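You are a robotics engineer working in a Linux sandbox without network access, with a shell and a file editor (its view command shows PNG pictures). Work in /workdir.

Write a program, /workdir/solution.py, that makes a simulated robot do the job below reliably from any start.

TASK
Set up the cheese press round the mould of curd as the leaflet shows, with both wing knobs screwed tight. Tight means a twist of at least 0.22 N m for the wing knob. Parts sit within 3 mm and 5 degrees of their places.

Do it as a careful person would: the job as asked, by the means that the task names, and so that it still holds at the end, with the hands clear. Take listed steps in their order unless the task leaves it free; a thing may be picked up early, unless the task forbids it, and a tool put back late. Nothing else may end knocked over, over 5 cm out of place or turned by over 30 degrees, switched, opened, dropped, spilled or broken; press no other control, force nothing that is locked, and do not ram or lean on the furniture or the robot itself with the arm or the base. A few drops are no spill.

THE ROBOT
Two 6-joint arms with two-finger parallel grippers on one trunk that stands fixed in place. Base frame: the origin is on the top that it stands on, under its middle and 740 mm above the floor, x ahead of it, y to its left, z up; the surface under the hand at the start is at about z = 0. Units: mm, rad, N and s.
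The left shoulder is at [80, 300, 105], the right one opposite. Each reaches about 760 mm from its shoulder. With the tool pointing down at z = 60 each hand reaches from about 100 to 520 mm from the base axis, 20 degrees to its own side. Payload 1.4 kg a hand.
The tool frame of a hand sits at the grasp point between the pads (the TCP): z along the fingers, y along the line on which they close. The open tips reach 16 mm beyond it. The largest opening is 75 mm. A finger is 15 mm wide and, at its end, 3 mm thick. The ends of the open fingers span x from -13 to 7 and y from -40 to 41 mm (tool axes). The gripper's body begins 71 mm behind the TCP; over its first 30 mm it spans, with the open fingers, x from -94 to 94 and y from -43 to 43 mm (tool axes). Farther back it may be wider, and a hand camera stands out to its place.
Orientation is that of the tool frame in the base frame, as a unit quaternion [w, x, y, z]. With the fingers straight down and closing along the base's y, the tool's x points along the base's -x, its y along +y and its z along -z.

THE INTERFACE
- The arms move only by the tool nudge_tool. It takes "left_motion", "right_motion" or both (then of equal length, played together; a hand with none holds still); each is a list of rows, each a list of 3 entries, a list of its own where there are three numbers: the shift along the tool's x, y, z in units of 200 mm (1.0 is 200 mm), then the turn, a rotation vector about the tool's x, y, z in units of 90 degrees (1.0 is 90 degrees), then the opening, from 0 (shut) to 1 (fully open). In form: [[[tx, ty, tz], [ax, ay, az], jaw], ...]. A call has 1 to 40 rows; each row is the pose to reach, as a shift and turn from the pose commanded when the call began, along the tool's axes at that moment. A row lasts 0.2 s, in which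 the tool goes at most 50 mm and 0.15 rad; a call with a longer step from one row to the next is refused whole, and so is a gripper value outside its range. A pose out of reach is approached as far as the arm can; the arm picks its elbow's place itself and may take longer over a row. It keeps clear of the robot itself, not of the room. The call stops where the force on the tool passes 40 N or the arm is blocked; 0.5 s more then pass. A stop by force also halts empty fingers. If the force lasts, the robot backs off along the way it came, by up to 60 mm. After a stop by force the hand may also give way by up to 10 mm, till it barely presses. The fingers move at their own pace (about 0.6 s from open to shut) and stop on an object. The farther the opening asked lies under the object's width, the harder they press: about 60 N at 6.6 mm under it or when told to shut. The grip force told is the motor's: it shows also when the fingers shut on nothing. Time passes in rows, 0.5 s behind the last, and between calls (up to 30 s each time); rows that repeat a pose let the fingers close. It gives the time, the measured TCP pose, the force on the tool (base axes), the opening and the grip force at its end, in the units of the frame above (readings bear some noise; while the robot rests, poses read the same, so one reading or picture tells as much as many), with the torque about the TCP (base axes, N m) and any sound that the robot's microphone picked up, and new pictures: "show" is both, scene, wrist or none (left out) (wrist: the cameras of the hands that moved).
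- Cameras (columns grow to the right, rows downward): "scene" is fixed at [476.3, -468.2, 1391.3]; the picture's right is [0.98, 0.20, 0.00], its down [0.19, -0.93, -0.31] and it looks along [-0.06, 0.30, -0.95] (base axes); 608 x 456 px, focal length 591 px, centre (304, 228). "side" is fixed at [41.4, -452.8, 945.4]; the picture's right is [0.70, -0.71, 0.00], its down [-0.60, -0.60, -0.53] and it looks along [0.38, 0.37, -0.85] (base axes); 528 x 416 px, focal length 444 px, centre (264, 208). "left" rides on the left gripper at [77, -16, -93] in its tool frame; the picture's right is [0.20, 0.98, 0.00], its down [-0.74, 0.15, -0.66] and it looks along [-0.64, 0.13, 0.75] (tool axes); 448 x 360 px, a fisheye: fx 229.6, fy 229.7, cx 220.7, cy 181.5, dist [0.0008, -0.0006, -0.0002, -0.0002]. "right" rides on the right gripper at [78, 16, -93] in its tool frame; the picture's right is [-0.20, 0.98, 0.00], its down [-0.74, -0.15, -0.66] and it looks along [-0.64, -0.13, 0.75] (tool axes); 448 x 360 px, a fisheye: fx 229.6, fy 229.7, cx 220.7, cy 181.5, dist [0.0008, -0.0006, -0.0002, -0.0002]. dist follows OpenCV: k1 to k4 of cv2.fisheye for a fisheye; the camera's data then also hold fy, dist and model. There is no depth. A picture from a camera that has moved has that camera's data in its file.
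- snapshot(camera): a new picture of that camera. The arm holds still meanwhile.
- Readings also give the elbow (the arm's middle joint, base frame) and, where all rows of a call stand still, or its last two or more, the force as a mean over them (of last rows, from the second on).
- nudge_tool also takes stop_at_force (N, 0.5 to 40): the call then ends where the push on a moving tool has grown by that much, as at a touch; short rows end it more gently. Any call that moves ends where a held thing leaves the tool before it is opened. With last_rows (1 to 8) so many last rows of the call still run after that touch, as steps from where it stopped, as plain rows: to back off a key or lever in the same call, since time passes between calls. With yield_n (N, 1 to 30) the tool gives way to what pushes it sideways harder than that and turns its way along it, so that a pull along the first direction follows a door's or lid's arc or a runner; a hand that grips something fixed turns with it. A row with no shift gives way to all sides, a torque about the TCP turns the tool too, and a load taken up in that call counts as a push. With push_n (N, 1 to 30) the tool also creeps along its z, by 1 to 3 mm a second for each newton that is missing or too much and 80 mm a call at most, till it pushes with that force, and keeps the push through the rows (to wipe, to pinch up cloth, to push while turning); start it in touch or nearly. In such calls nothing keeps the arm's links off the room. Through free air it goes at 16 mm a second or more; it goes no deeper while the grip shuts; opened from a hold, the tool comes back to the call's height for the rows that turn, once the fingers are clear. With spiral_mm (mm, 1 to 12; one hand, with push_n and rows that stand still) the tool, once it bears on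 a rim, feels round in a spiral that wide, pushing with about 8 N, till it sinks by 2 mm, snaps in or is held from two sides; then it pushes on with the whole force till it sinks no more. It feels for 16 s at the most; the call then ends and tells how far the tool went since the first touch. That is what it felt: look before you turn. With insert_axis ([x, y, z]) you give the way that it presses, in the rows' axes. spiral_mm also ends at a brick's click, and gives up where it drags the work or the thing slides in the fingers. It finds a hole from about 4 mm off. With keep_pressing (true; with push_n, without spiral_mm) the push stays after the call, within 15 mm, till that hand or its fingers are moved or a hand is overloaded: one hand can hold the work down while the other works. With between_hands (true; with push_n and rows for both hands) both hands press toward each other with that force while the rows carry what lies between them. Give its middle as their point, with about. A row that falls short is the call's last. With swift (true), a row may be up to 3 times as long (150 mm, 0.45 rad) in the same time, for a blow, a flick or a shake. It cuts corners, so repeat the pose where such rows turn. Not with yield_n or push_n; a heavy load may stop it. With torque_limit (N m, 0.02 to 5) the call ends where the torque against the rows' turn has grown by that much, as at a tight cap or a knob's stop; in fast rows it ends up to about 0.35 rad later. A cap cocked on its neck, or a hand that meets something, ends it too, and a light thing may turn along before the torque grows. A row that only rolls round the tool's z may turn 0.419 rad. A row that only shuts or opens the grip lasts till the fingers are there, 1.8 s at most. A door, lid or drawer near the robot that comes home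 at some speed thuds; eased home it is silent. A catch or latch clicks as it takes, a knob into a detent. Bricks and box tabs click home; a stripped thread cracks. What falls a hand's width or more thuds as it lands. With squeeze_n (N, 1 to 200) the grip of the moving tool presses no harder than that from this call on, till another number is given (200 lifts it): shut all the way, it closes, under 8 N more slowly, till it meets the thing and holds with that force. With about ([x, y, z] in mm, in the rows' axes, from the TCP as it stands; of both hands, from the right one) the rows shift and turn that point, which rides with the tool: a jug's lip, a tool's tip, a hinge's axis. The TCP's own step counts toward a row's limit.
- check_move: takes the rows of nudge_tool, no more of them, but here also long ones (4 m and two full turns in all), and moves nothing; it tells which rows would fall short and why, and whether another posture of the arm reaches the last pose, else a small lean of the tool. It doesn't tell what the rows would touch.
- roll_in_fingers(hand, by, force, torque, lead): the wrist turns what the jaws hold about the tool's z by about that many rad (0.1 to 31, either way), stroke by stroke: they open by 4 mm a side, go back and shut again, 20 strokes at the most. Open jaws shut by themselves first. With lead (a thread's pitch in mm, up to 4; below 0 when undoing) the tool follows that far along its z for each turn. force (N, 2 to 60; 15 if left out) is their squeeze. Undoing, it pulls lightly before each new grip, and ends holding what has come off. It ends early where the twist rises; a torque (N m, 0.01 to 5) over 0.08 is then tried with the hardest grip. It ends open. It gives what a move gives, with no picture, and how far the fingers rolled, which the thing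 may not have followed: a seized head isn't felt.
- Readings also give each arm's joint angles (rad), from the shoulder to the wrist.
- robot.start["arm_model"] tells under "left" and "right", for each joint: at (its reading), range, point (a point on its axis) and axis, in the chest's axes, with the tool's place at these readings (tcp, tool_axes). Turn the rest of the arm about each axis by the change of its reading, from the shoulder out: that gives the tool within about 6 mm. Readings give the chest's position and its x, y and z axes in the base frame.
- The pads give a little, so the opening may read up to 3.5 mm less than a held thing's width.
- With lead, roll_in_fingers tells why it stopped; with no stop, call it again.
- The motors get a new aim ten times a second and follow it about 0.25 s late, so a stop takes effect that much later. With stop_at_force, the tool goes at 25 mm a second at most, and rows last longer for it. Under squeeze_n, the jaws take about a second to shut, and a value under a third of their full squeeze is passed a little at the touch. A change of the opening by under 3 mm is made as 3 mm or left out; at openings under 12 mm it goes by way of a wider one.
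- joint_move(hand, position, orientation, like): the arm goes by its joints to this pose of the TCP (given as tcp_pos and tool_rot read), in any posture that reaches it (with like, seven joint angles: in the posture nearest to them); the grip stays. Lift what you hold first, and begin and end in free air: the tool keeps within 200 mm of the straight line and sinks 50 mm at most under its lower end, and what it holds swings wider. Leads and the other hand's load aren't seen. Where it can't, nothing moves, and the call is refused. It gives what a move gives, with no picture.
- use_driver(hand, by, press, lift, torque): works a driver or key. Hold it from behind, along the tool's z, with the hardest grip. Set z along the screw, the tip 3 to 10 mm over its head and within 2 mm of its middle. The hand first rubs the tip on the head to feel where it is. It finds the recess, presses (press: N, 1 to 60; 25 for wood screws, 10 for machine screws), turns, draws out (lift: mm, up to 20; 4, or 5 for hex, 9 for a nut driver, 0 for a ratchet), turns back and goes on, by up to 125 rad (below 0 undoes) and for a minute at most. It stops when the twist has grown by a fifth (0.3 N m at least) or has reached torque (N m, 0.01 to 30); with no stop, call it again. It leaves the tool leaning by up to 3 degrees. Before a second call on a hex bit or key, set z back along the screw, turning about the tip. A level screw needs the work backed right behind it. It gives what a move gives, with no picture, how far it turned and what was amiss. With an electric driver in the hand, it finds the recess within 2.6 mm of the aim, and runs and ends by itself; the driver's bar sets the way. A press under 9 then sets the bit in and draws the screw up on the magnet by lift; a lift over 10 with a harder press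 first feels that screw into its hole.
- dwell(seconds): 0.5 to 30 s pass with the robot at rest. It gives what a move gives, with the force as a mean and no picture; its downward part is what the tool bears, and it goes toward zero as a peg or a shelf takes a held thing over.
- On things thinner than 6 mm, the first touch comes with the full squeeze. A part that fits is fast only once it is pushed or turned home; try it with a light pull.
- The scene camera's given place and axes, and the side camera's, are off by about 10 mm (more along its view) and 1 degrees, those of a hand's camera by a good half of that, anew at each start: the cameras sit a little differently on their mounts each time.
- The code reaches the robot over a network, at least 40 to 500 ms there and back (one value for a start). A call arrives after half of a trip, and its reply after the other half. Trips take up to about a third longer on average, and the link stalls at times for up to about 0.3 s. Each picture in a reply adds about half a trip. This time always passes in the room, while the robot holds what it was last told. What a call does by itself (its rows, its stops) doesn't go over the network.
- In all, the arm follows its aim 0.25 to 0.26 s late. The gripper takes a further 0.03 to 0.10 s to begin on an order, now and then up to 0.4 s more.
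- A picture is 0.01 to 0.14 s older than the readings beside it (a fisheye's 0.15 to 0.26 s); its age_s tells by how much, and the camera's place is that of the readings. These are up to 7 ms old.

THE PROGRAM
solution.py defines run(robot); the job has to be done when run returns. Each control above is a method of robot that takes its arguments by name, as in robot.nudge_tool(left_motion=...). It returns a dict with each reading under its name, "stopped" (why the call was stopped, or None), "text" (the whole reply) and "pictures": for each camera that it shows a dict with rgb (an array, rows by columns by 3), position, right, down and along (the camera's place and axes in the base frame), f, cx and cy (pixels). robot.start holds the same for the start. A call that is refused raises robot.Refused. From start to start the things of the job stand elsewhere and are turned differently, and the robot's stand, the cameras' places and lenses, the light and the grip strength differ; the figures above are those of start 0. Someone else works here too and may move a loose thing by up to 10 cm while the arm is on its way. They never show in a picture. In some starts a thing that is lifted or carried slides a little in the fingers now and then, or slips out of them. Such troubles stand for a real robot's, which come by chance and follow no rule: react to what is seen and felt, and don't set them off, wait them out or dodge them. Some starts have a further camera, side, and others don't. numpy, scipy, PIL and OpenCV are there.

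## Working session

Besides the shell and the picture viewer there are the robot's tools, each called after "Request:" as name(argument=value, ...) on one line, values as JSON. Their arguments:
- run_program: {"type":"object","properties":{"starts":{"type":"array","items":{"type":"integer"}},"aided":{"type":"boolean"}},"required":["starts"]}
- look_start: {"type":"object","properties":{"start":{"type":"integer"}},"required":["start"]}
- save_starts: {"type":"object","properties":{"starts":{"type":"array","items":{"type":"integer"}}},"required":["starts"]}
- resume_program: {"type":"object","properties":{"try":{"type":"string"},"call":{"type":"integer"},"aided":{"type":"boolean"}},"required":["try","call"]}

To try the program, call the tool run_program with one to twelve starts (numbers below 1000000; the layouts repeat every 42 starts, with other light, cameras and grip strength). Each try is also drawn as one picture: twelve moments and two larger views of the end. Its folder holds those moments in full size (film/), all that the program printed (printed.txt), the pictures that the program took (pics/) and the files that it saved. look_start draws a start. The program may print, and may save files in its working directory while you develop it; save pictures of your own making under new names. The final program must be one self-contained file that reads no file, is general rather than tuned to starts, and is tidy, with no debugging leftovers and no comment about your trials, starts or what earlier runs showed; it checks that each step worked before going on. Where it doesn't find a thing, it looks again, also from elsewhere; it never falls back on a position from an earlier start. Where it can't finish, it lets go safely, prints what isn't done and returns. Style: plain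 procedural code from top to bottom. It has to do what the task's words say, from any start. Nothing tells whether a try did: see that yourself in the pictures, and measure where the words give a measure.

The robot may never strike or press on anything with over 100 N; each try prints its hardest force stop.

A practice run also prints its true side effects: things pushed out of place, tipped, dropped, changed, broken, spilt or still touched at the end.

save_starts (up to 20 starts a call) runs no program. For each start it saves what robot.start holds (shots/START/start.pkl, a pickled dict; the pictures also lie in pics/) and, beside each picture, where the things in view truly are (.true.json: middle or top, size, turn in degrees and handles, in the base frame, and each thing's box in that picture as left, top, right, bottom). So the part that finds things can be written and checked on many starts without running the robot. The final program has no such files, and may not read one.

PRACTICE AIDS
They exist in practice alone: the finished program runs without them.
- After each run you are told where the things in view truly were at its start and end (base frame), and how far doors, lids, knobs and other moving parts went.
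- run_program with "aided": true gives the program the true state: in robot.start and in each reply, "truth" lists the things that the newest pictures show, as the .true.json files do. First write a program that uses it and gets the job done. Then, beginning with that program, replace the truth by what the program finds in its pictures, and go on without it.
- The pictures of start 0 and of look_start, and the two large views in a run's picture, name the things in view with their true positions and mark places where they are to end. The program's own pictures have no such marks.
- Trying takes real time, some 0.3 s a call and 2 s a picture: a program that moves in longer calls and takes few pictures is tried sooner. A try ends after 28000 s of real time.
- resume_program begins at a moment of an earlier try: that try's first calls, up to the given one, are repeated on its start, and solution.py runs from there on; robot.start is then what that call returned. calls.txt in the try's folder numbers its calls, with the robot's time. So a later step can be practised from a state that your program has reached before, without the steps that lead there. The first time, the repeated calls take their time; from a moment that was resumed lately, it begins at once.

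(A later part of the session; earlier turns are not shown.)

```bash
cd /workdir && cat src/a_math.py src/b_shapes.py src/c_models.py
```

```text
"""Sets up the cheese press: dish, mould, follower, block, wooden bar, springs, metal bar, washers, knobs and pin.

Every part has a small solid model. One Kalman filter holds the poses of the parts, the cameras and both hands, and is
corrected by fitting the models' edges to the pictures. The same models serve to choose grasps and collision-free paths.
Lengths are in mm and angles in rad.
"""
import itertools
from types import SimpleNamespace as Record

import cv2
import numpy as np
from scipy.ndimage import minimum_filter1d
from scipy.spatial import ConvexHull
from scipy.spatial.transform import Rotation

cv2.setNumThreads(1)
DEG = np.pi / 180
UP = np.array([0.0, 0.0, 1.0])


# ---------------------------------------------------------------- poses

def rot(vector):
    return cv2.Rodrigues(np.asarray(vector, float))[0]


def rotvec(R):
    return Rotation.from_matrix(R).as_rotvec()


def rx(angle):
    return rot([angle, 0, 0])


def ry(angle):
    return rot([0, angle, 0])


def rz(angle):
    return rot([0, 0, angle])


def pose(R=None, p=(0, 0, 0)):
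    T = np.eye(4)
    if R is not None:
        T[:3, :3] = R
    T[:3, 3] = p
    return T


def shift(x, y, z):
    return pose(p=(x, y, z))


def about(place, angle):
    """The motion that turns things round the upright through a place."""
    return shift(*place) @ pose(rz(angle)) @ shift(*-place)


def inv(T):
    return pose(T[:3, :3].T, -T[:3, :3].T @ T[:3, 3])


def apply(T, points):
    return points @ T[:3, :3].T + T[:3, 3]


def norm(vectors):
    return np.sqrt((np.asarray(vectors) ** 2).sum(-1))


def unit(vectors):
    vectors = np.asarray(vectors, float)
    return vectors / np.maximum(norm(vectors), 1e-9)[..., None]


def wrap(angle, period=2 * np.pi):
    return (angle + period / 2) % period - period / 2


def heading(vector):
    return np.arctan2(vector[1], vector[0])


def angle_between(a, b):
    return np.arccos(np.clip(unit(a) @ unit(b), -1, 1))


def turn_onto(a, b):
    """The smallest rotation that takes direction a to direction b."""
    return rot(unit(np.cross(a, b)) * angle_between(a, b))


def blend(A, B, t):
    return pose(A[:3, :3] @ rot(t * rotvec(A[:3, :3].T @ B[:3, :3])), A[:3, 3] + t * (B[:3, 3] - A[:3, 3]))


# ---------------------------------------------------------------- arm kinematics

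SIDE = {"left": 1.0, "right": -1.0}
OTHER = {"left": "right", "right": "left"}
JOINT_LOW = np.array([-2.583, -1.535, 0.035, -1.535, 0.035, -2.059])
JOINT_HIGH = np.array([3.019, 2.059, 3.054, 1.535, 3.106, 2.059])
UPPER_ARM, FOREARM, FOREARM_BEND, WRIST = 264.0, np.hypot(245.0, 60.0), np.arctan2(60.0, 245.0), 74.0
WRIST_TO_TCP = np.array([44.0, 0.0, 166.4])
DOWN = np.diag([-1.0, 1.0, -1.0])


def arm_foot(hand):
    return np.array([60.0, 300.0 * SIDE[hand], 0.0])


def arm_points(hand, q):
    """Shoulder, elbow, first and second wrist joint, and the tool pose, for joint angles of shape (..., 6)."""
    s, q = SIDE[hand], np.moveaxis(np.asarray(q, float), -1, 0)[..., None]
    out = np.cos(q[0]) * [1, 0, 0] - s * np.sin(q[0]) * [0, 1, 0]
    side = np.cross(UP, out)
    pitch, lean, roll = q[1] + q[2] + q[3], s * (q[4] - np.pi / 2), s * q[5]
    along = [out * np.sin(a) + UP * np.cos(a) for a in (q[1], q[1] + q[2] - FOREARM_BEND, pitch)]
    shoulder = arm_foot(hand) + 20 * out + 105 * UP
    elbow = shoulder + UPPER_ARM * along[0]
    knuckle = elbow + FOREARM * along[1]
    wrist = knuckle + WRIST * along[2]
    z = along[2] * np.cos(lean) + side * np.sin(lean)
    x0 = np.cross(side, along[2])
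    x = x0 * np.cos(roll) - np.cross(z, x0) * np.sin(roll)
    T = np.zeros(z.shape[:-1] + (4, 4))
    T[..., :3, :3] = np.stack([x, np.cross(z, x), z], -1)
    T[..., :3, 3], T[..., 3, 3] = wrist + T[..., :3, :3] @ WRIST_TO_TCP, 1
    return shoulder, elbow, knuckle, wrist, T


def fk(hand, q):
    return arm_points(hand, q)[-1]


def ik(hand, T):
    """Joint angles for tool poses of shape (..., 4, 4); NaN where the arm is too short."""
    s, R = SIDE[hand], T[..., :3, :3]
    w = T[..., :3, 3] - R @ WRIST_TO_TCP - arm_foot(hand) - 105 * UP
    yaw = np.arctan2(w[..., 1], w[..., 0])
    c, n = np.cos(yaw)[..., None], np.sin(yaw)[..., None]
    out, side, up = c * R[..., 0, :] + n * R[..., 1, :], c * R[..., 1, :] - n * R[..., 0, :], R[..., 2, :]
    lean = np.arcsin(np.clip(side[..., 2], -1, 1))
    pitch = np.pi - np.arctan2(out[..., 2], -up[..., 2])
    roll = np.arctan2(-side[..., 0], side[..., 1])
    r = np.hypot(w[..., 0], w[..., 1]) - 20 - WRIST * np.sin(pitch)
    z = w[..., 2] - WRIST * np.cos(pitch)
    with np.errstate(invalid="ignore"):
        bend = np.arccos((r * r + z * z - UPPER_ARM ** 2 - FOREARM ** 2) / (2 * UPPER_ARM * FOREARM))
    q1 = np.arctan2(r, z) - np.arctan2(FOREARM * np.sin(bend), UPPER_ARM + FOREARM * np.cos(bend))
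    q2 = bend + FOREARM_BEND
    return np.stack([-s * yaw, q1, q2, pitch - q1 - q2, np.pi / 2 + s * lean, s * roll], -1)


def joint_room(q):
    """How far the nearest joint is from its end; an elbow that is nearly straight or nearly shut counts as an end."""
    elbow = np.minimum(0.5 * (q[..., 2] - FOREARM_BEND - 0.45), 2.72 - q[..., 2])
    room = np.minimum(np.minimum(q - JOINT_LOW, JOINT_HIGH - q).min(-1), elbow)
    return np.nan_to_num(room, nan=-1.0)


def arm_jacobian(hand, q):
    """Shift and turn of the tool, in its own axes, for each joint."""
    steps = inv(fk(hand, q)) @ fk(hand, q + 1e-4 * np.eye(6))
    return np.vstack([steps[:, :3, 3].T, steps[:, 2, 1], steps[:, 0, 2], steps[:, 1, 0]]) / 1e-4


# ---------------------------------------------------------------- solid models
# A piece is a pair: its solids, and its edges as rows of (point, direction, radius, weight). An edge with a radius is the
# outline of a round wire about that point, and so depends on where the camera is.

EDGE_STEP = 1.5


def edge_rows(points, directions, radius=0.0, weight=1.0):
    n = len(points)
    return np.column_stack([points, unit(np.broadcast_to(directions, (n, 3))), np.broadcast_to(radius, n), np.full(n, weight)])


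def line(a, b, radius=(0.0, 0.0), weight=1.0):
    a, b = np.asarray(a, float), np.asarray(b, float)
    n = max(1, int(norm(b - a) / EDGE_STEP))
    t = (np.arange(n) + 0.5) / n
    return edge_rows(a + t[:, None] * (b - a), b - a, radius[0] + t * (radius[1] - radius[0]), weight)


def circle(r, z, x=0.0, y=0.0, radius=0.0, weight=1.0):
    a = np.linspace(0, 2 * np.pi, max(12, int(2 * np.pi * r / EDGE_STEP)), endpoint=False)
    points = np.column_stack([x + r * np.cos(a), y + r * np.sin(a), np.full(len(a), z)])
    return edge_rows(points, np.column_stack([-np.sin(a), np.cos(a), 0 * a]), radius, weight)


def drawn(*edges):
    return [], list(edges)


def hoop(r, z, thickness, weight=1.0):
    return drawn(circle(r, z, radius=thickness / 2, weight=weight), circle(r, z, radius=-thickness / 2, weight=weight))


def tube(r, z0, z1, bore=0.0, x=0.0, y=0.0, top=None, weights=(1.0, 1.0, 1.0)):
    """An upright cylinder, cone or pipe; the weights are those of its foot, its sides and its top."""
    top = r if top is None else top
    edges = [circle(r, z0, x, y, weight=weights[0]), circle(top, z1, x, y, weight=weights[2])]
    edges += [line((x, y, z0), (x, y, z1), (s * r, s * top), weights[1]) for s in (-1, 1)]
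    if bore:
        edges += [circle(bore, z0, x, y, weight=weights[0]), circle(bore + top - r, z1, x, y, weight=weights[2])]
    solid = Record(planes=None, x=x, y=y, r=min(r, top), wide=max(r, top), bore=bore, z0=z0, z1=z1,
                   corners=np.vstack([edges[0][::4, :3], edges[1][::4, :3]]))
    return [solid], edges


def hull(corners, weight=1.0):
    corners = np.array(corners, float)
    planes = ConvexHull(corners).equations
    planes = planes[np.unique(planes.round(3) + 0.0, axis=0, return_index=True)[1]]
    lies_on, edges = np.abs(corners @ planes[:, :3].T + planes[:, 3]) < 1e-3, []
    for i, j in zip(*np.triu_indices(len(corners), 1)):
        normals = planes[lies_on[i] & lies_on[j], :3]
        if len(normals) > 1 and (normals @ normals.T).min() < 0.97:
            edges.append(line(corners[i], corners[j], weight=weight))
    return [Record(planes=planes, corners=corners)], edges


def box(xs, ys, zs, weight=1.0):
    return hull([(x, y, z) for x in xs for y in ys for z in zs], weight)


def model(*pieces):
    solids = [solid for piece in pieces for solid in piece[0]]
    edges = np.vstack([edge for piece in pieces for edge in piece[1]])
    corners = np.vstack([solid.corners for solid in solids])
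    middle = (corners.min(0) + corners.max(0)) / 2
    return Record(solids=solids, edges=edges[edges[:, 7] > 0], corners=corners, middle=middle,
                  radius=norm(corners - middle).max() + 1)


def solid_distance(solid, p):
    """Distance from points to a solid, below zero inside; somewhat too small off a hull's corners."""
    if solid.planes is not None:
        return (p @ solid.planes[:, :3].T + solid.planes[:, 3]).max(-1)
    r = np.hypot(p[..., 0] - solid.x, p[..., 1] - solid.y)
    radial = np.maximum(r - solid.wide, solid.bore - r) if solid.bore else r - solid.wide
    axial = np.maximum(solid.z0 - p[..., 2], p[..., 2] - solid.z1)
    return np.hypot(np.maximum(radial, 0), np.maximum(axial, 0)) + np.minimum(np.maximum(radial, axial), 0)


def length_inside(solid, eye, points):
    """How far each line of sight from the eye to the points runs inside a solid."""
    ray = points - eye + 1e-7
    if solid.planes is not None:
        rate = ray @ solid.planes[:, :3].T
        t = -(solid.planes[:, :3] @ eye + solid.planes[:, 3]) / (rate + 1e-12)
        enter, leave = np.where(rate < 0, t, 0).max(1), np.where(rate >= 0, t, 1).min(1)
        return np.maximum(np.minimum(leave, 1) - np.maximum(enter, 0), 0) * norm(ray)
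    ta, tb = (solid.z0 - eye[2]) / ray[:, 2], (solid.z1 - eye[2]) / ray[:, 2]
    enter, leave = np.maximum(np.minimum(ta, tb), 0), np.minimum(np.maximum(ta, tb), 1)
    off = eye[:2] - (solid.x, solid.y)
    a = (ray[:, :2] ** 2).sum(1)
    nearest = -(ray[:, :2] @ off) / a
    total = 0
    for r, sign in ((solid.r - 0.3, 1), (solid.bore + 0.3, -1))[:2 if solid.bore else 1]:
        half = np.sqrt(np.maximum(nearest ** 2 - (off @ off - r * r) / a, 0))
        total = total + sign * np.maximum(np.minimum(leave, nearest + half) - np.maximum(enter, nearest - half), 0)
    return total * norm(ray)


D = dict(bh=30.0, bz0=6.5, ringR=63.9, ringz=34.1, ringt=4.4, rodr=3.8, colr=7.0, colz=36.3, rodtop=223.5, chz=221.5, chr=2.6, w2=9.0,
         dishb=58.0, disht=60.0, dishh=20.4, dishw=3.2, iringR=48.4, iringz=6.5, iringt=5.7, spw=10.6, spz=16.7,
         mr=45.4, mh=72.0, mw=3.7, curd=45.0, fr=41.7, fh=7.5, fbr=21.3, fbh=36.0, fpr=6.0, fph=45.0,
         kr=28.0, kh=25.6, kb=7.5, wy=16.0, wh=18.2, whole=4.8, my=14.5, mz=9.5, mhole=4.7, mmid=5.3,
         sr=10.4, sh=37.8, sb=4.6, war=12.7, wah=4.7, wab=5.4, pr=5.1, phr=8.7, phz=69.0, ph=85.0,
         hubr=9.2, hubh=13.4, hubb=4.6, wt=3.7, w0=6.4, w1=23.5, wz0=1.3, wz1=9.9, wz2=23.2, wz3=23.2,
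         pbh=9.7, sockr=11.8, sockx=75.0, socky=28.6, restx=54.0, resty=54.0, restw=6.5, resth=13.5, restc=8.0)
ROD_X = 95.0
FINGER = np.array([  # z, then the front and back x, then the inner and outer y
    (16, 5.1, -5.4, 0.15, 2.55), (13, 5.0, -8.3, 0.1, 3.15), (0, 5.0, -20, 0.3, 5.2), (-20, 5.2, -38, 1.5, 10.65),
    (-38, 5.15, -55.2, 2.65, 18.5), (-52, 4.7, -91, 3.6, 24.7), (-62, 4, -91, 4.6, 25.1)])


def finger(side):
    rings = [[(x, side * y, z) for x in (front, back) for y in (inner, outer)] for z, front, back, inner, outer in FINGER]
    ridges = [line(a, b) for k in range(5) for a, b in list(zip(rings[k], rings[k + 1]))[:4 if k < 4 else 2]]
    end = [line(rings[0][i], rings[0][j]) for i, j in ((0, 1), (1, 3), (3, 2), (2, 0))]
    return model(drawn(*ridges, *end), *[hull(sum(rings[i:j + 1], []), 0) for i, j in ((0, 2), (2, 3), (3, 4), (4, 6))])


def build_models(D):
    d = Record(**D)
    rods = [piece for x in (-ROD_X, ROD_X) for piece in (tube(d.rodr, d.bh, d.chz, x=x, weights=(0, 1, 0)), tube(d.rodr, d.chz, d.rodtop, x=x, top=d.chr, weights=(0, 1, 1)), tube(d.colr, d.bh, d.colz, x=x, weights=(.5, .5, .5)))]
    wing = [(d.w0, d.wz0), (d.w0, d.wz2), (d.w1, d.wz3), (d.w1, d.wz1), (d.w2, d.wz0)]
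    return dict(
        base=model(box((-125, 125), (-75, 75), (d.bz0, d.bh), 0.6), hoop(d.ringR, d.ringz, d.ringt), *rods),
        dish=model(tube(d.dishb, 0, d.dishh, d.dishb - d.dishw, top=d.disht), tube(d.dishb - 1, 0, 4, weights=(0, 0, 0)), hoop(d.iringR, d.iringz, d.iringt, 0.5),
                   box((-d.spw, d.spw), (-76, -59), (d.spz, d.dishh))),
        mould=model(tube(d.mr, 0, d.mh, d.mr - d.mw), tube(d.mr - d.mw, 0, d.curd, weights=(0, 0, 0.3))),
        follower=model(tube(d.fr, 0, d.fh), tube(d.fbr, d.fh, d.fbh), tube(d.fpr, d.fbh, d.fph, weights=(.5, .5, .5))),
        block=model(tube(d.kr, 0, d.kh, d.kb)),
        wooden_bar=model(box((-115, 115), (-d.wy, d.wy), (0, d.wh)), drawn(*[circle(d.whole, z, x) for x in (-ROD_X, ROD_X) for z in (0, d.wh)])),
        metal_bar=model(box((-115, 115), (-d.my, d.my), (0, d.mz)), drawn(*[circle(r, z, x) for x, r in ((-ROD_X, d.mhole), (0, d.mmid), (ROD_X, d.mhole)) for z in (0, d.mz)])),
        spring=model(tube(d.sr, 0, d.sh, d.sb)),
        washer=model(tube(d.war, 0, d.wah, d.wab)),
        pin=model(tube(d.pr, 0, d.phz), tube(d.phr, d.phz, d.ph)),
        knob=model(tube(d.hubr, 0, d.hubh, d.hubb), *[hull([(s * x, y, z) for x, z in wing for y in (-d.wt, d.wt)]) for s in (-1, 1)]),
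        board=model(box((-100, 100), (-55, 55), (0, d.pbh)), tube(d.sockr, d.pbh, 35, 5.5, d.sockx, d.socky)),
        rest=model(*[box((x - d.restw, x + d.restw), (-d.resty, d.resty), (0, d.resth)) for x in (-d.restx, d.restx)], box((-d.restx, d.restx), (-d.restc, d.restc), (0, 5))),
        leaflet=model(hull([(x, y, z) for x in (-210, 210) for y, z in ((-96, 0), (96, 0), (0, 265))])),
        finger_a=finger(1),
        finger_b=finger(-1),
        palm=model(box((-96, 4), (-44, 44), (-82, -62.5), 0), tube(28, -190, -82, x=-44, weights=(0, 0, 0))),
    )


MODELS = build_models(D)
```

```bash
cd /workdir && cat src/d_vision.py src/e_hand.py
```

```text
# ---------------------------------------------------------------- what is where: frames and their uncertainty

frames = {}
belief = Record(cov=np.zeros((0, 0)))


def new_block(sigmas):
    """Makes room in the filter for further unknowns and returns their indices."""
    n, k = len(belief.cov), len(sigmas)
    cov = np.zeros((n + k, n + k))
    cov[:n, :n], cov[n:, n:] = belief.cov, np.diag(np.square(sigmas))
    belief.cov = cov
    return np.arange(n, n + k)


def reset_block(block, cov):
    belief.cov[block, :], belief.cov[:, block] = 0, 0
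    belief.cov[np.ix_(block, block)] = cov


def spread(T, sideways, height, lean, yaw):
    """Covariance, in the axes of the pose T, of errors along and about the room's axes."""
    R = np.kron(np.eye(2), T[:3, :3])
    return R.T @ np.diag(np.square([sideways, sideways, height, lean, lean, yaw]) + 1e-12) @ R


def world(name):
    return np.eye(4) if name is None else world(frames[name].parent) @ frames[name].T


def put(name, T, sigmas, parent=None, kind=None):
    """Declares a frame to be at the pose T in the room, fixed to a parent, with these errors (see spread)."""
    if name not in frames:
        frames[name] = Record(kind=kind, block=new_block(np.zeros(6)), arm=None, seen=0.0)
    frame = frames[name]
    frame.parent, frame.T = parent, inv(world(parent)) @ T
    reset_block(frame.block, spread(T, *sigmas))


def loosen(name, *sigmas):
    block = frames[name].block
    belief.cov[np.ix_(block, block)] += spread(world(name), *sigmas)


def chain(name):
    return [] if name is None else [name] + chain(frames[name].parent)


def nudge_frames(step):
    for name, frame in frames.items():
        if frame.arm is not None:
            frame.arm.errors = frame.arm.errors + step[frame.block]
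            locate_hand(name)
        elif len(frame.block) and step[frame.block].any():
            frame.T = frame.T @ pose(rot(step[frame.block[3:]]), step[frame.block[:3]])


def remember():
    return belief.cov.copy(), {name: (f.T, f.arm and f.arm.errors) for name, f in frames.items()}


def restore(memory):
    belief.cov = memory[0].copy()
    for name, (T, errors) in memory[1].items():
        frames[name].T = T
        if errors is not None:
            frames[name].arm.errors = errors


# ---------------------------------------------------------------- pictures and model edges

def make_view(camera, picture):
    """A picture with its colour gradients: one channel of brightness, two of hue."""
    rgb = cv2.GaussianBlur(picture["rgb"].astype(np.float32), (0, 0), 0.7)
    level = rgb.mean(2, keepdims=True) + 20
    grey = cv2.GaussianBlur(level, (0, 0), 4.0)[..., None]
    hue = cv2.GaussianBlur((rgb + 20) / level, (0, 0), 2.0)
    gradients = []
    for dx, dy in ((1, 0), (0, 1)):
        g = cv2.Scharr(rgb, cv2.CV_32F, dx, dy, scale=1 / 32) / grey
        light = g.mean(2, keepdims=True)
        tint = g - light * hue
        gradients.append(np.dstack([light, 1.3 * (tint[..., 0] - tint[..., 2]), 2.0 * tint[..., 1]]))
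    gx, gy = gradients
    tensor = np.dstack([(gx * gx).sum(2), (gx * gy).sum(2), (gy * gy).sum(2)])
    return Record(camera=camera, rgb=rgb, tensor=tensor, maps=None, fisheye=picture.get("model") == "fisheye",
                  f=picture["f"], centre=np.array([picture["cx"], picture["cy"]]) - 0.5, size=np.array(rgb.shape[1::-1]))


def project(view, points):
    """Pixels of points given in the camera's axes."""
    if view.fisheye:
        off = np.maximum(np.hypot(points[..., 0], points[..., 1]), 1e-9)
        return view.centre + points[..., :2] * (view.f * np.arctan2(off, points[..., 2]) / off)[..., None]
    return view.centre + points[..., :2] * (view.f / np.maximum(points[..., 2], 1e-3))[..., None]


def in_picture(view, pixels, border=3):
    inside = ((pixels > border) & (pixels < view.size - 1 - border)).all(-1)
    return inside & (norm(pixels - view.centre) < 236 - border) if view.fisheye else inside


def hidden(eye, points, skip=(), hands=SIDE):
    """Which points of the room are hidden from the eye by the things and the arms."""
    covered = np.zeros(len(points), bool)
    ray, length = unit(points - eye), norm(points - eye)
    for name, frame in frames.items():
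        if frame.kind is None or name in skip:
            continue
        shape, back = MODELS[frame.kind], inv(world(name))
        centre = apply(inv(back), shape.middle) - eye
        near = np.flatnonzero(~covered & (norm(centre - ray * np.clip(ray @ centre, 0, length)[:, None]) < shape.radius))
        for solid in shape.solids if len(near) else ():
            covered[near] |= length_inside(solid, apply(back, eye), apply(back, points[near])) > 0.6
    return covered | hidden_by_links(eye, ray, length, hands)


def model_edges(kind, eye, focal, spacing):
    """Edge points, directions and weights of a model seen from an eye in its own axes, about `spacing` pixels apart."""
    shape = MODELS[kind]
    per_sample = EDGE_STEP * focal / max(norm(shape.middle - eye) - 0.4 * shape.radius, 40)
    edges = shape.edges[::max(1, int(round(spacing / per_sample)))]
    centre, direction, radius = edges[:, :3], edges[:, 3:6], edges[:, 6:7]
    to_eye = eye - centre
    to_eye -= direction * (to_eye * direction).sum(1, keepdims=True)
    sine = np.minimum(np.abs(radius) / np.maximum(norm(to_eye), 1e-6)[:, None], 1)
    points = centre + radius * np.sqrt(1 - sine ** 2) * np.cross(direction, unit(to_eye)) + np.abs(radius) * sine * unit(to_eye)
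    return points, direction, edges[:, 7]


def outline(view, name, spacing=2.5):
    """The edge points of a thing that the view should show."""
    T, camera = world(name), world(view.camera)
    points, directions, weights = model_edges(frames[name].kind, apply(inv(T), camera[:3, 3]), view.f, spacing)
    local = apply(inv(camera) @ T, points)
    keep = in_picture(view, project(view, local))
    keep[keep] = ~hidden(camera[:3, 3], apply(T, points[keep]))
    return Record(view=view, name=name, points=points[keep], directions=directions[keep], weights=weights[keep])


def linearise(edges):
    """Pixels and normals of an outline, and how its pixels move with each unknown of the filter."""
    view, T = edges.view, world(edges.name)
    back = inv(world(view.camera))
    points = apply(T, edges.points)
    local = apply(back, points)
    pixels = project(view, local)
    slope = np.stack([(project(view, local + 0.01 * axis) - pixels) / 0.01 for axis in back[:3, :3].T], -1)
    tangent = np.einsum("nij,nj->ni", slope, edges.directions @ T[:3, :3].T)
    normals = unit(tangent)[:, ::-1] * [1, -1]
    jacobian = np.zeros((len(points), 2, len(belief.cov)))
    carriers, viewers = chain(edges.name), chain(view.camera)
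    for name in set(carriers) ^ set(viewers):
        frame, F = frames[name], world(name)
        if len(frame.block):
            along = slope @ F[:3, :3]
            twist = np.concatenate([along, np.cross(apply(inv(F), points)[:, None], along)], -1)
            jacobian[:, :, frame.block] = (1 if name in carriers else -1) * (twist if frame.arm is None else twist @ frame.arm.gain)
    facing = np.minimum(1, 1.5 * norm(tangent) / norm(slope.reshape(-1, 6)) * np.sqrt(2))
    return pixels, normals, jacobian, edges.weights * facing


def edge_strength(tensor, nx, ny):
    """Contrast across the normal (nx, ny), lessened where the picture's edge runs another way."""
    across = np.maximum(tensor[..., 0] * nx * nx + 2 * tensor[..., 1] * nx * ny + tensor[..., 2] * ny * ny, 0)
    return np.sqrt(across) * (across / (tensor[..., 0] + tensor[..., 2] + 1e-5)) ** 2


def trust(strength):
    return strength ** 2 / (strength ** 2 + 0.06 ** 2)


def nearest_edges(view, pixels, normals, reach):
    """For each pixel the offset along its normal to the likeliest edge of the picture, and the trust in that edge."""
    offsets = np.arange(-np.ceil(2.5 * reach) - 1, np.ceil(2.5 * reach) + 1.1, 0.5)
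    at = (pixels[:, None] + offsets[:, None] * normals[:, None]).astype(np.float32)
    s = edge_strength(cv2.remap(view.tensor, at[..., 0], at[..., 1], cv2.INTER_CUBIC), normals[:, :1], normals[:, 1:])
    before, mid, after = s[:, :-4], s[:, 2:-2], s[:, 4:]
    peak = (mid >= s[:, 1:-3]) & (mid > s[:, 3:-1])
    where = offsets[2:-2] + np.clip(0.5 * (before - after) / np.minimum(before - 2 * mid + after, -1e-9), -0.5, 0.5)
    best = (peak * trust(mid) * mid ** 0.5 * np.exp(-0.5 * (where / reach) ** 2)).argmax(1)
    rows = np.arange(len(pixels))
    return where[rows, best], (peak * trust(mid))[rows, best]


def agreement(edges):
    """The share of an outline that lies on edges of the picture."""
    if len(edges.points) < 6:
        return 0.0
    pixels, normals, _, weights = linearise(edges)
    offset, found = nearest_edges(edges.view, pixels, normals, 1.0)
    return float(weights @ (found * np.exp(-0.5 * (offset / 0.9) ** 2)) / weights.sum())


def refine(outlines, start=None, reaches=(2.5, 2.0, 1.5, 1.0, 0.8, 0.8)):
    """One iterated Kalman update, which pulls the outlines onto the edges of their pictures."""
    outlines = [edges for edges in outlines if len(edges.points) >= 6]
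    if not outlines:
        return
    n = len(belief.cov)
    total = np.zeros(n) if start is None else start.copy()
    nudge_frames(total)
    for reach in reaches:
        information, pull = np.zeros((n, n)), np.zeros(n)
        for edges in outlines:
            pixels, normals, jacobian, weights = linearise(edges)
            offset, found = nearest_edges(edges.view, pixels, normals, reach)
            used = np.flatnonzero(jacobian.any((0, 1)))
            rows = np.einsum("ni,nij->nj", normals, jacobian[:, :, used])
            weights = weights * found / (1 + (offset / reach) ** 2) ** 2
            weights *= 1 / (0.6 ** 2 * (1 + weights.sum() / 60))
            information[np.ix_(used, used)] += (rows.T * weights) @ rows
            pull[used] += (rows.T * weights) @ (offset + rows @ total[used])
        cov = np.linalg.solve(np.eye(n) + belief.cov @ information, belief.cov)
        step = cov @ pull - total
        nudge_frames(step)
        total += step
    belief.cov = (cov + cov.T) / 2


def edge_maps(view):
    """Trust in an edge near each pixel, for eight directions, less what any place thereabouts would score."""
    if view.maps is None:
        maps = []
        for a in np.arange(8) * np.pi / 8:
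            m = cv2.GaussianBlur(cv2.dilate(trust(edge_strength(view.tensor, np.cos(a), np.sin(a))).astype(np.float32), np.ones((2, 2))), (0, 0), 1.0)
            maps.append(m - 0.7 * cv2.blur(m, (25, 25)))
        view.maps = np.pad(np.array(maps), ((0, 0), (1, 1), (1, 1)))
    return view.maps


def map_scores(view, pixels, normals, weights):
    """Mean edge score of outlines given as pixels of shape (..., n, 2)."""
    maps = edge_maps(view)
    direction = np.round(np.arctan2(normals[..., 1], normals[..., 0]) * 8 / np.pi).astype(int) % 8
    x, y = (np.clip(pixels[..., k] + 2, 0, view.size[k] + 1).astype(int) for k in (0, 1))
    return maps[direction, y, x] @ weights / weights.sum()


def first_guesses(outlines, count=4):
    """Steps of the filter that bring the outlines of one view near its edges, from a search along the main uncertainties."""
    view = outlines[0].view
    pixels, normals, jacobian, weights = (np.concatenate(part) for part in zip(*map(linearise, outlines)))
    used = np.flatnonzero(jacobian.any((0, 1)))
    if not len(used):
        return [None]
    pick = np.unique(np.linspace(0, len(pixels) - 1, 160).astype(int))
    pixels, normals, jacobian, weights = pixels[pick], normals[pick], jacobian[pick][:, :, used], weights[pick]
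    values, vectors = np.linalg.eigh(belief.cov[np.ix_(used, used)])
    root = vectors * np.sqrt(np.maximum(values, 0))
    across = np.einsum("ni,nij->nj", normals, jacobian) @ root
    sizes, modes = np.linalg.svd(across / np.sqrt(len(pixels)), full_matrices=False)[1:]
    if sizes[0] < 0.8:
        return [None]
    sizes, modes = sizes[:6], modes[:6][sizes[:6] > 0.3]
    sizes = sizes[:len(modes)]
    motion = np.moveaxis(jacobian @ (root @ modes.T), -1, 0).reshape(len(modes), -1).astype(np.float32)

    def rate(z):
        moved = pixels.astype(np.float32) + (z.astype(np.float32) @ motion).reshape(len(z), -1, 2)
        return map_scores(view, moved, normals, weights) - 0.004 * (z ** 2).sum(1)

    step = 1.3
    while np.prod(2 * np.floor(3 * sizes[:3] / step) + 1) > 30000:
        step *= 1.1
    axes = [np.arange(-int(3 * s / step), int(3 * s / step) + 1) * step / s if k < 3 else [0.0] for k, s in enumerate(sizes)]
    grid = np.stack(np.meshgrid(*axes, indexing="ij"), -1).reshape(-1, len(sizes))
    scores = np.concatenate([rate(part) for part in np.array_split(grid, len(grid) // 3000 + 1)])
    found, random = [], np.random.default_rng(0)
    for _ in range(3 * count):
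        z = grid[scores.argmax()]
        scores[norm((grid - z) * sizes) < 2.2 * step] = -9
        for scale in (2.0, 1.5, 1.0, 0.7, 0.5):
            trials = z + np.vstack([0 * z, random.normal(size=(100, len(z))) * np.minimum(scale / sizes, 0.5 * scale)])
            rates = rate(trials)
            z = trials[rates.argmax()]
        found.append((rates.max(), z))
    found.sort(key=lambda item: -item[0])
    gain = belief.cov[:, used] @ (vectors / np.sqrt(np.maximum(values, 1e-14)) * (values > 1e-14)) @ modes.T
    kept = []
    for score, z in found:
        if score > 0.7 * found[0][0] - 0.02 and all(norm((z - other) * sizes) > 1.5 for other in kept):
            kept.append(z)
    return [gain @ z for z in kept[:count]]


def match(view, names, least=0.0):
    """Fits these things to a view and returns how well they agree with it; a fit worse than `least` is undone."""
    before, best = remember(), (least, None)
    outlines = [edges for edges in (outline(view, name) for name in names) if len(edges.points) >= 6]
    if not outlines:
        return 0.0
    for guess in first_guesses(outlines):
        if guess is not None:
            nudge_frames(guess)
            outlines = [outline(view, edges.name) for edges in outlines]
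            restore(before)
        refine(outlines, guess)
        score = np.average([agreement(edges) for edges in outlines], weights=[np.sqrt(len(e.points) + 1e-9) for e in outlines])
        if score > best[0]:
            best = score, remember()
        restore(before)
    if best[1] is None:
        return 0.0
    restore(best[1])
    return best[0]


# ---------------------------------------------------------------- the hands in the filter
# An arm's errors are six joint offsets, a shift of its foot, and a small twist of the tool that changes with posture.

CAMERA_MOUNT = {"left": pose(rot([-0.5991, -0.4877, 1.304]), (77.5, -16.0, -93.5)),
                "right": pose(rot([-0.5151, -0.6324, 1.6898]), (77.5, 16.0, -93.5))}
POSTURE_SIGMAS = np.r_[[2.0] * 3, [0.4 * DEG] * 3]
ARM_SIGMAS = np.r_[[1.6 * DEG] * 6, 6, 6, 5, POSTURE_SIGMAS]
arms = {}


def add_hand(hand, q, gap):
    arms[hand] = Record(q=q, command=q, errors=np.zeros(15), gain=None, bias=np.zeros(6), jaw=1.0, held=None, weight=0.0, mishaps=[])
    frames[hand] = Record(kind="palm", parent=None, T=None, block=new_block(ARM_SIGMAS), arm=arms[hand])
    locate_hand(hand)
    put(hand + " camera", world(hand) @ CAMERA_MOUNT[hand], (5, 5, 0.5 * DEG, 0.5 * DEG), hand)
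    for name in fingers(hand):
        frames[name] = Record(kind="finger_" + name[-1], parent=hand, T=None, block=np.zeros(0, int), arm=None)
    set_gap(hand, gap)


def fingers(hand):
    return [hand + " finger a", hand + " finger b"]


def set_gap(hand, gap):
    arms[hand].gap = gap
    for name, side in zip(fingers(hand), (1, -1)):
        frames[name].T = shift(0, side * (gap / 2 if gap > 0.4 else -1.15), 0)


def posture_twist(hand):
    return pose(rot(arms[hand].errors[12:]), arms[hand].errors[9:12])


def true_pose(hand, q):
    """Where the tool really is at these joint readings."""
    errors = arms[hand].errors
    return shift(*errors[6:9]) @ fk(hand, q + errors[:6]) @ posture_twist(hand)


def joints_for(hand, T):
    """The joint readings at which the tool really is at T."""
    errors = arms[hand].errors
    return ik(hand, shift(*-errors[6:9]) @ T @ inv(posture_twist(hand))) - errors[:6]


def locate_hand(hand):
    arm = arms[hand]
    frames[hand].T = true_pose(hand, arm.q)
    arm.gain = np.hstack([arm_jacobian(hand, arm.q + arm.errors[:6]), np.eye(6)[:, :3] @ frames[hand].T[:3, :3].T, np.eye(6)])


def lose_posture(hand):
    """Allows for the tool being less well placed than was thought."""
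    block = frames[hand].block[9:]
    belief.cov[block, block] += (1.5 * POSTURE_SIGMAS) ** 2


def hand_moved(hand, q):
    """Takes a new joint reading; what was known of the posture's twist fades with the way gone."""
    arm, block = arms[hand], frames[hand].block[9:]
    way = norm(q - arm.q)
    keep = np.exp(-way / 1.2 - 0.02 * min(way / (2 * DEG), 1))
    belief.cov[block, :] *= keep
    belief.cov[:, block] *= keep
    belief.cov[block, block] += (1 - keep ** 2) * POSTURE_SIGMAS ** 2
    arm.q, arm.errors = q, arm.errors * np.r_[np.ones(9), np.full(6, keep)]
    locate_hand(hand)


# ---------------------------------------------------------------- the arms as balls, and how far they are from things

def finger_balls():
    balls = []
    for z in (14.6, 11, 7, 2, -4, -11, -19, -28, -38, -50):
        front, back, inner, outer = (np.interp(-z, -FINGER[:, 0], FINGER[:, k]) for k in range(1, 5))
        r = (outer - inner) / 2
        balls += [(x, inner + r, z, r) for x in np.linspace(front - r, back + r, int((front - back - 2 * r) / max(3.5, 1.2 * r)) + 2)]
    return np.array(balls)


FINGER_BALLS = finger_balls()
BODY_BALLS = np.array([(x, y, -73, 15) for x in np.linspace(-85, -7, 6) for y in np.linspace(-34, 34, 5)]
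                      + [(-44, 0, z, 34) for z in (-108, -135)] + [(-78, y, -95, 22) for y in (-10, 10)])
CAMERA_BALLS = np.array([(84, -18, -104, 22)] + [(-10 + 80 * t, -16 * t, -120 + 12 * t, 10) for t in np.linspace(0, 1, 8)])
LINK_BALLS = np.array([  # the link, the share of the way along it, the offset to its outer side, the radius
    (0, 0.1, 0, 45), (0, 0.4, 0, 42), (0, 0.7, 0, 42), (1, 0, 0, 50), (1, 0.08, 48, 46), (1, 0.26, 43, 43), (1, 0.43, 33, 42), (1, 0.6, 23, 42),
    (1, 0.78, 13, 44), (2, 0, 0, 48), (2, 0.4, 40, 42), (2, 1, 64, 40), (2, 0.5, 0, 44), (2, 1, 0, 42)])
FIXTURES = model(tube(56, 0, 90), tube(44, 80, 220, x=-25), box((770, 1200), (-2000, 2000), (0, 2000)),
                 *[piece for y in (-300, 300) for piece in (box((20, 100), (y - 118, y + 118), (0, 48)), tube(74, 0, 135, x=60, y=y))]).solids


def hand_balls(hand, gap):
    """Rows of centre and radius in the tool frame."""
    opened = FINGER_BALLS + [0, gap / 2, 0, 0]
    return np.vstack([opened, opened * [1, -1, 1, 1], BODY_BALLS, CAMERA_BALLS * [1, SIDE[hand], 1, 1]])


def wary_balls(hand, gap):
    """The hand's balls, swollen the more the farther they are from the fingertips."""
    balls = hand_balls(hand, gap)
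    balls[:, 3] += np.clip(-0.05 * balls[:, 2], 0, 4)
    return balls


def link_balls(hand, q):
    """Centres and radii of the balls that cover an arm's links."""
    errors, k = arms[hand].errors, LINK_BALLS[:, 0].astype(int)
    joints = np.stack(arm_points(hand, q + errors[:6])[:4], -2)
    along = np.diff(joints, axis=-2)
    outer = unit(np.cross(along, np.cross(along[..., :1, :], along[..., 1:2, :])))
    return (joints[..., k, :] + LINK_BALLS[:, 1:2] * along[..., k, :] + LINK_BALLS[:, 2:3] * outer[..., k, :] + errors[6:9]), LINK_BALLS[:, 3]


def thing_balls(kind, T):
    edges = MODELS[kind].edges
    edges = edges[::max(3, len(edges) // 120)]
    return np.column_stack([apply(T, edges[:, :3]), np.abs(edges[:, 6]) * (np.abs(edges[:, 6]) < 5)])


def carried_balls(hand, gap=None):
    held = arms[hand].held
    balls = hand_balls(hand, arms[hand].gap if gap is None else gap)
    return balls if held is None else np.vstack([balls, thing_balls(frames[held].kind, frames[held].T)])


def hidden_by_links(eye, ray, length, hands):
    covered = np.zeros(len(ray), bool)
    for hand in set(hands) & set(arms):
        centres, radii = link_balls(hand, arms[hand].q)
        centres, radii = np.vstack([centres, apply(world(hand), CAMERA_BALLS[:, :3] * [1, SIDE[hand], 1])]) - eye, np.r_[radii, CAMERA_BALLS[:, 3] - 2]
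        if norm(centres[len(LINK_BALLS)]) < 40:
            centres, radii = centres[:-14], radii[:-14]
        along = np.clip(ray @ centres.T, 0, length[:, None])
        covered |= (norm(centres - ray[:, None] * along[..., None]) < radii).any(1)
    return covered


def things():
    """The names of the things that are known and are not in a hand."""
    return [name for name, frame in frames.items() if frame.kind and not set(chain(name)) & set(SIDE)]


def least_distances(points, radii, obstacles, limit):
    """For each row of balls the least distance, up to a limit, from obstacles given as solids and their pose."""
    least = np.full(len(points), float(limit))
    rows, radii = np.repeat(np.arange(len(points)), len(radii)), np.tile(radii, len(points))
    points = points.reshape(-1, 3).astype(np.float32)
    x, y, z = points.T.copy()
    z -= radii
    for solids, where in obstacles:
        corners = apply(where, np.vstack([solid.corners for solid in solids]))
        low, high = corners.min(0) - limit, corners.max(0) + limit
        near = np.flatnonzero(z < high[2])
        near = near[(x[near] + radii[near] > low[0]) & (x[near] - radii[near] < high[0])]
        near = near[(y[near] + radii[near] > low[1]) & (y[near] - radii[near] < high[1])]
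        if len(near):
            local = apply(inv(where), points[near])
            np.minimum.at(least, rows[near], np.min([solid_distance(solid, local) for solid in solids], 0) - radii[near])
    return least


def carry(T, balls):
    return balls[:, :3] @ np.swapaxes(T[..., :3, :3], -1, -2) + T[..., None, :3, 3]


def clearance(hand, qs, balls, ignore=(), extra=(), other_arm=True, limit=40.0):
    """For rows of joint readings: the least distance of the arm, and of these balls in its tool frame, from everything.
    The robot keeps clear of its own body by its readings, so that is judged both by them and by the true pose."""
    T = true_pose(hand, qs)
    links, link_radii = link_balls(hand, qs)
    points, radii = np.concatenate([carry(T, balls), links[:, 3:]], 1), np.r_[balls[:, 3], link_radii[3:]]
    fixtures = [([solid], np.eye(4)) for solid in FIXTURES]
    loose = [(frames[name].kind, world(name)) for name in things() if name not in ignore] + list(extra)
    least = least_distances(points, radii, fixtures + [(MODELS[kind].solids, where) for kind, where in loose], limit)
    least = np.minimum(least, (points[..., 2] - radii).min(1))
    near = T[:, 0, 3] < 290
    least[near] = np.minimum(least[near], least_distances(carry(fk(hand, qs[near]), balls), balls[:, 3] - 3, fixtures, limit))
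    mine, my_radii = coarse_balls(hand, T, links, link_radii)
    least = np.minimum(least, (norm(mine[:, len(link_radii) - 1:, None] - links[:, None, :3]) - my_radii[len(link_radii) - 1:, None] - 45).min((1, 2)) + 15)
    if other_arm:
        other = OTHER[hand]
        theirs, their_radii = coarse_balls(other, world(other), *link_balls(other, arms[other].q))
        least = np.minimum(least, (norm(mine[:, :, None] - theirs) - my_radii[:, None] - their_radii).min((1, 2)) - 10)
    return least


def coarse_balls(hand, T, links, link_radii):
    balls = np.array([(-44, 0, -120, 45), (-44, 0, -65, 78), (-8, 0, -12, 48), (84, -18 * SIDE[hand], -104, 25), (35, -8 * SIDE[hand], -112, 25)], float)
    if arms[hand].held:
        shape, where = MODELS[frames[arms[hand].held].kind], frames[arms[hand].held].T
        balls = np.vstack([balls, [(*apply(where, shape.middle + [x, 0, 0]), min(shape.radius, 60)) for x in np.array([-0.7, 0, 0.7]) * shape.radius * (shape.radius > 100)]])
    return np.concatenate([links, carry(T, balls)], -2), np.r_[link_radii, balls[:, 3]]
```

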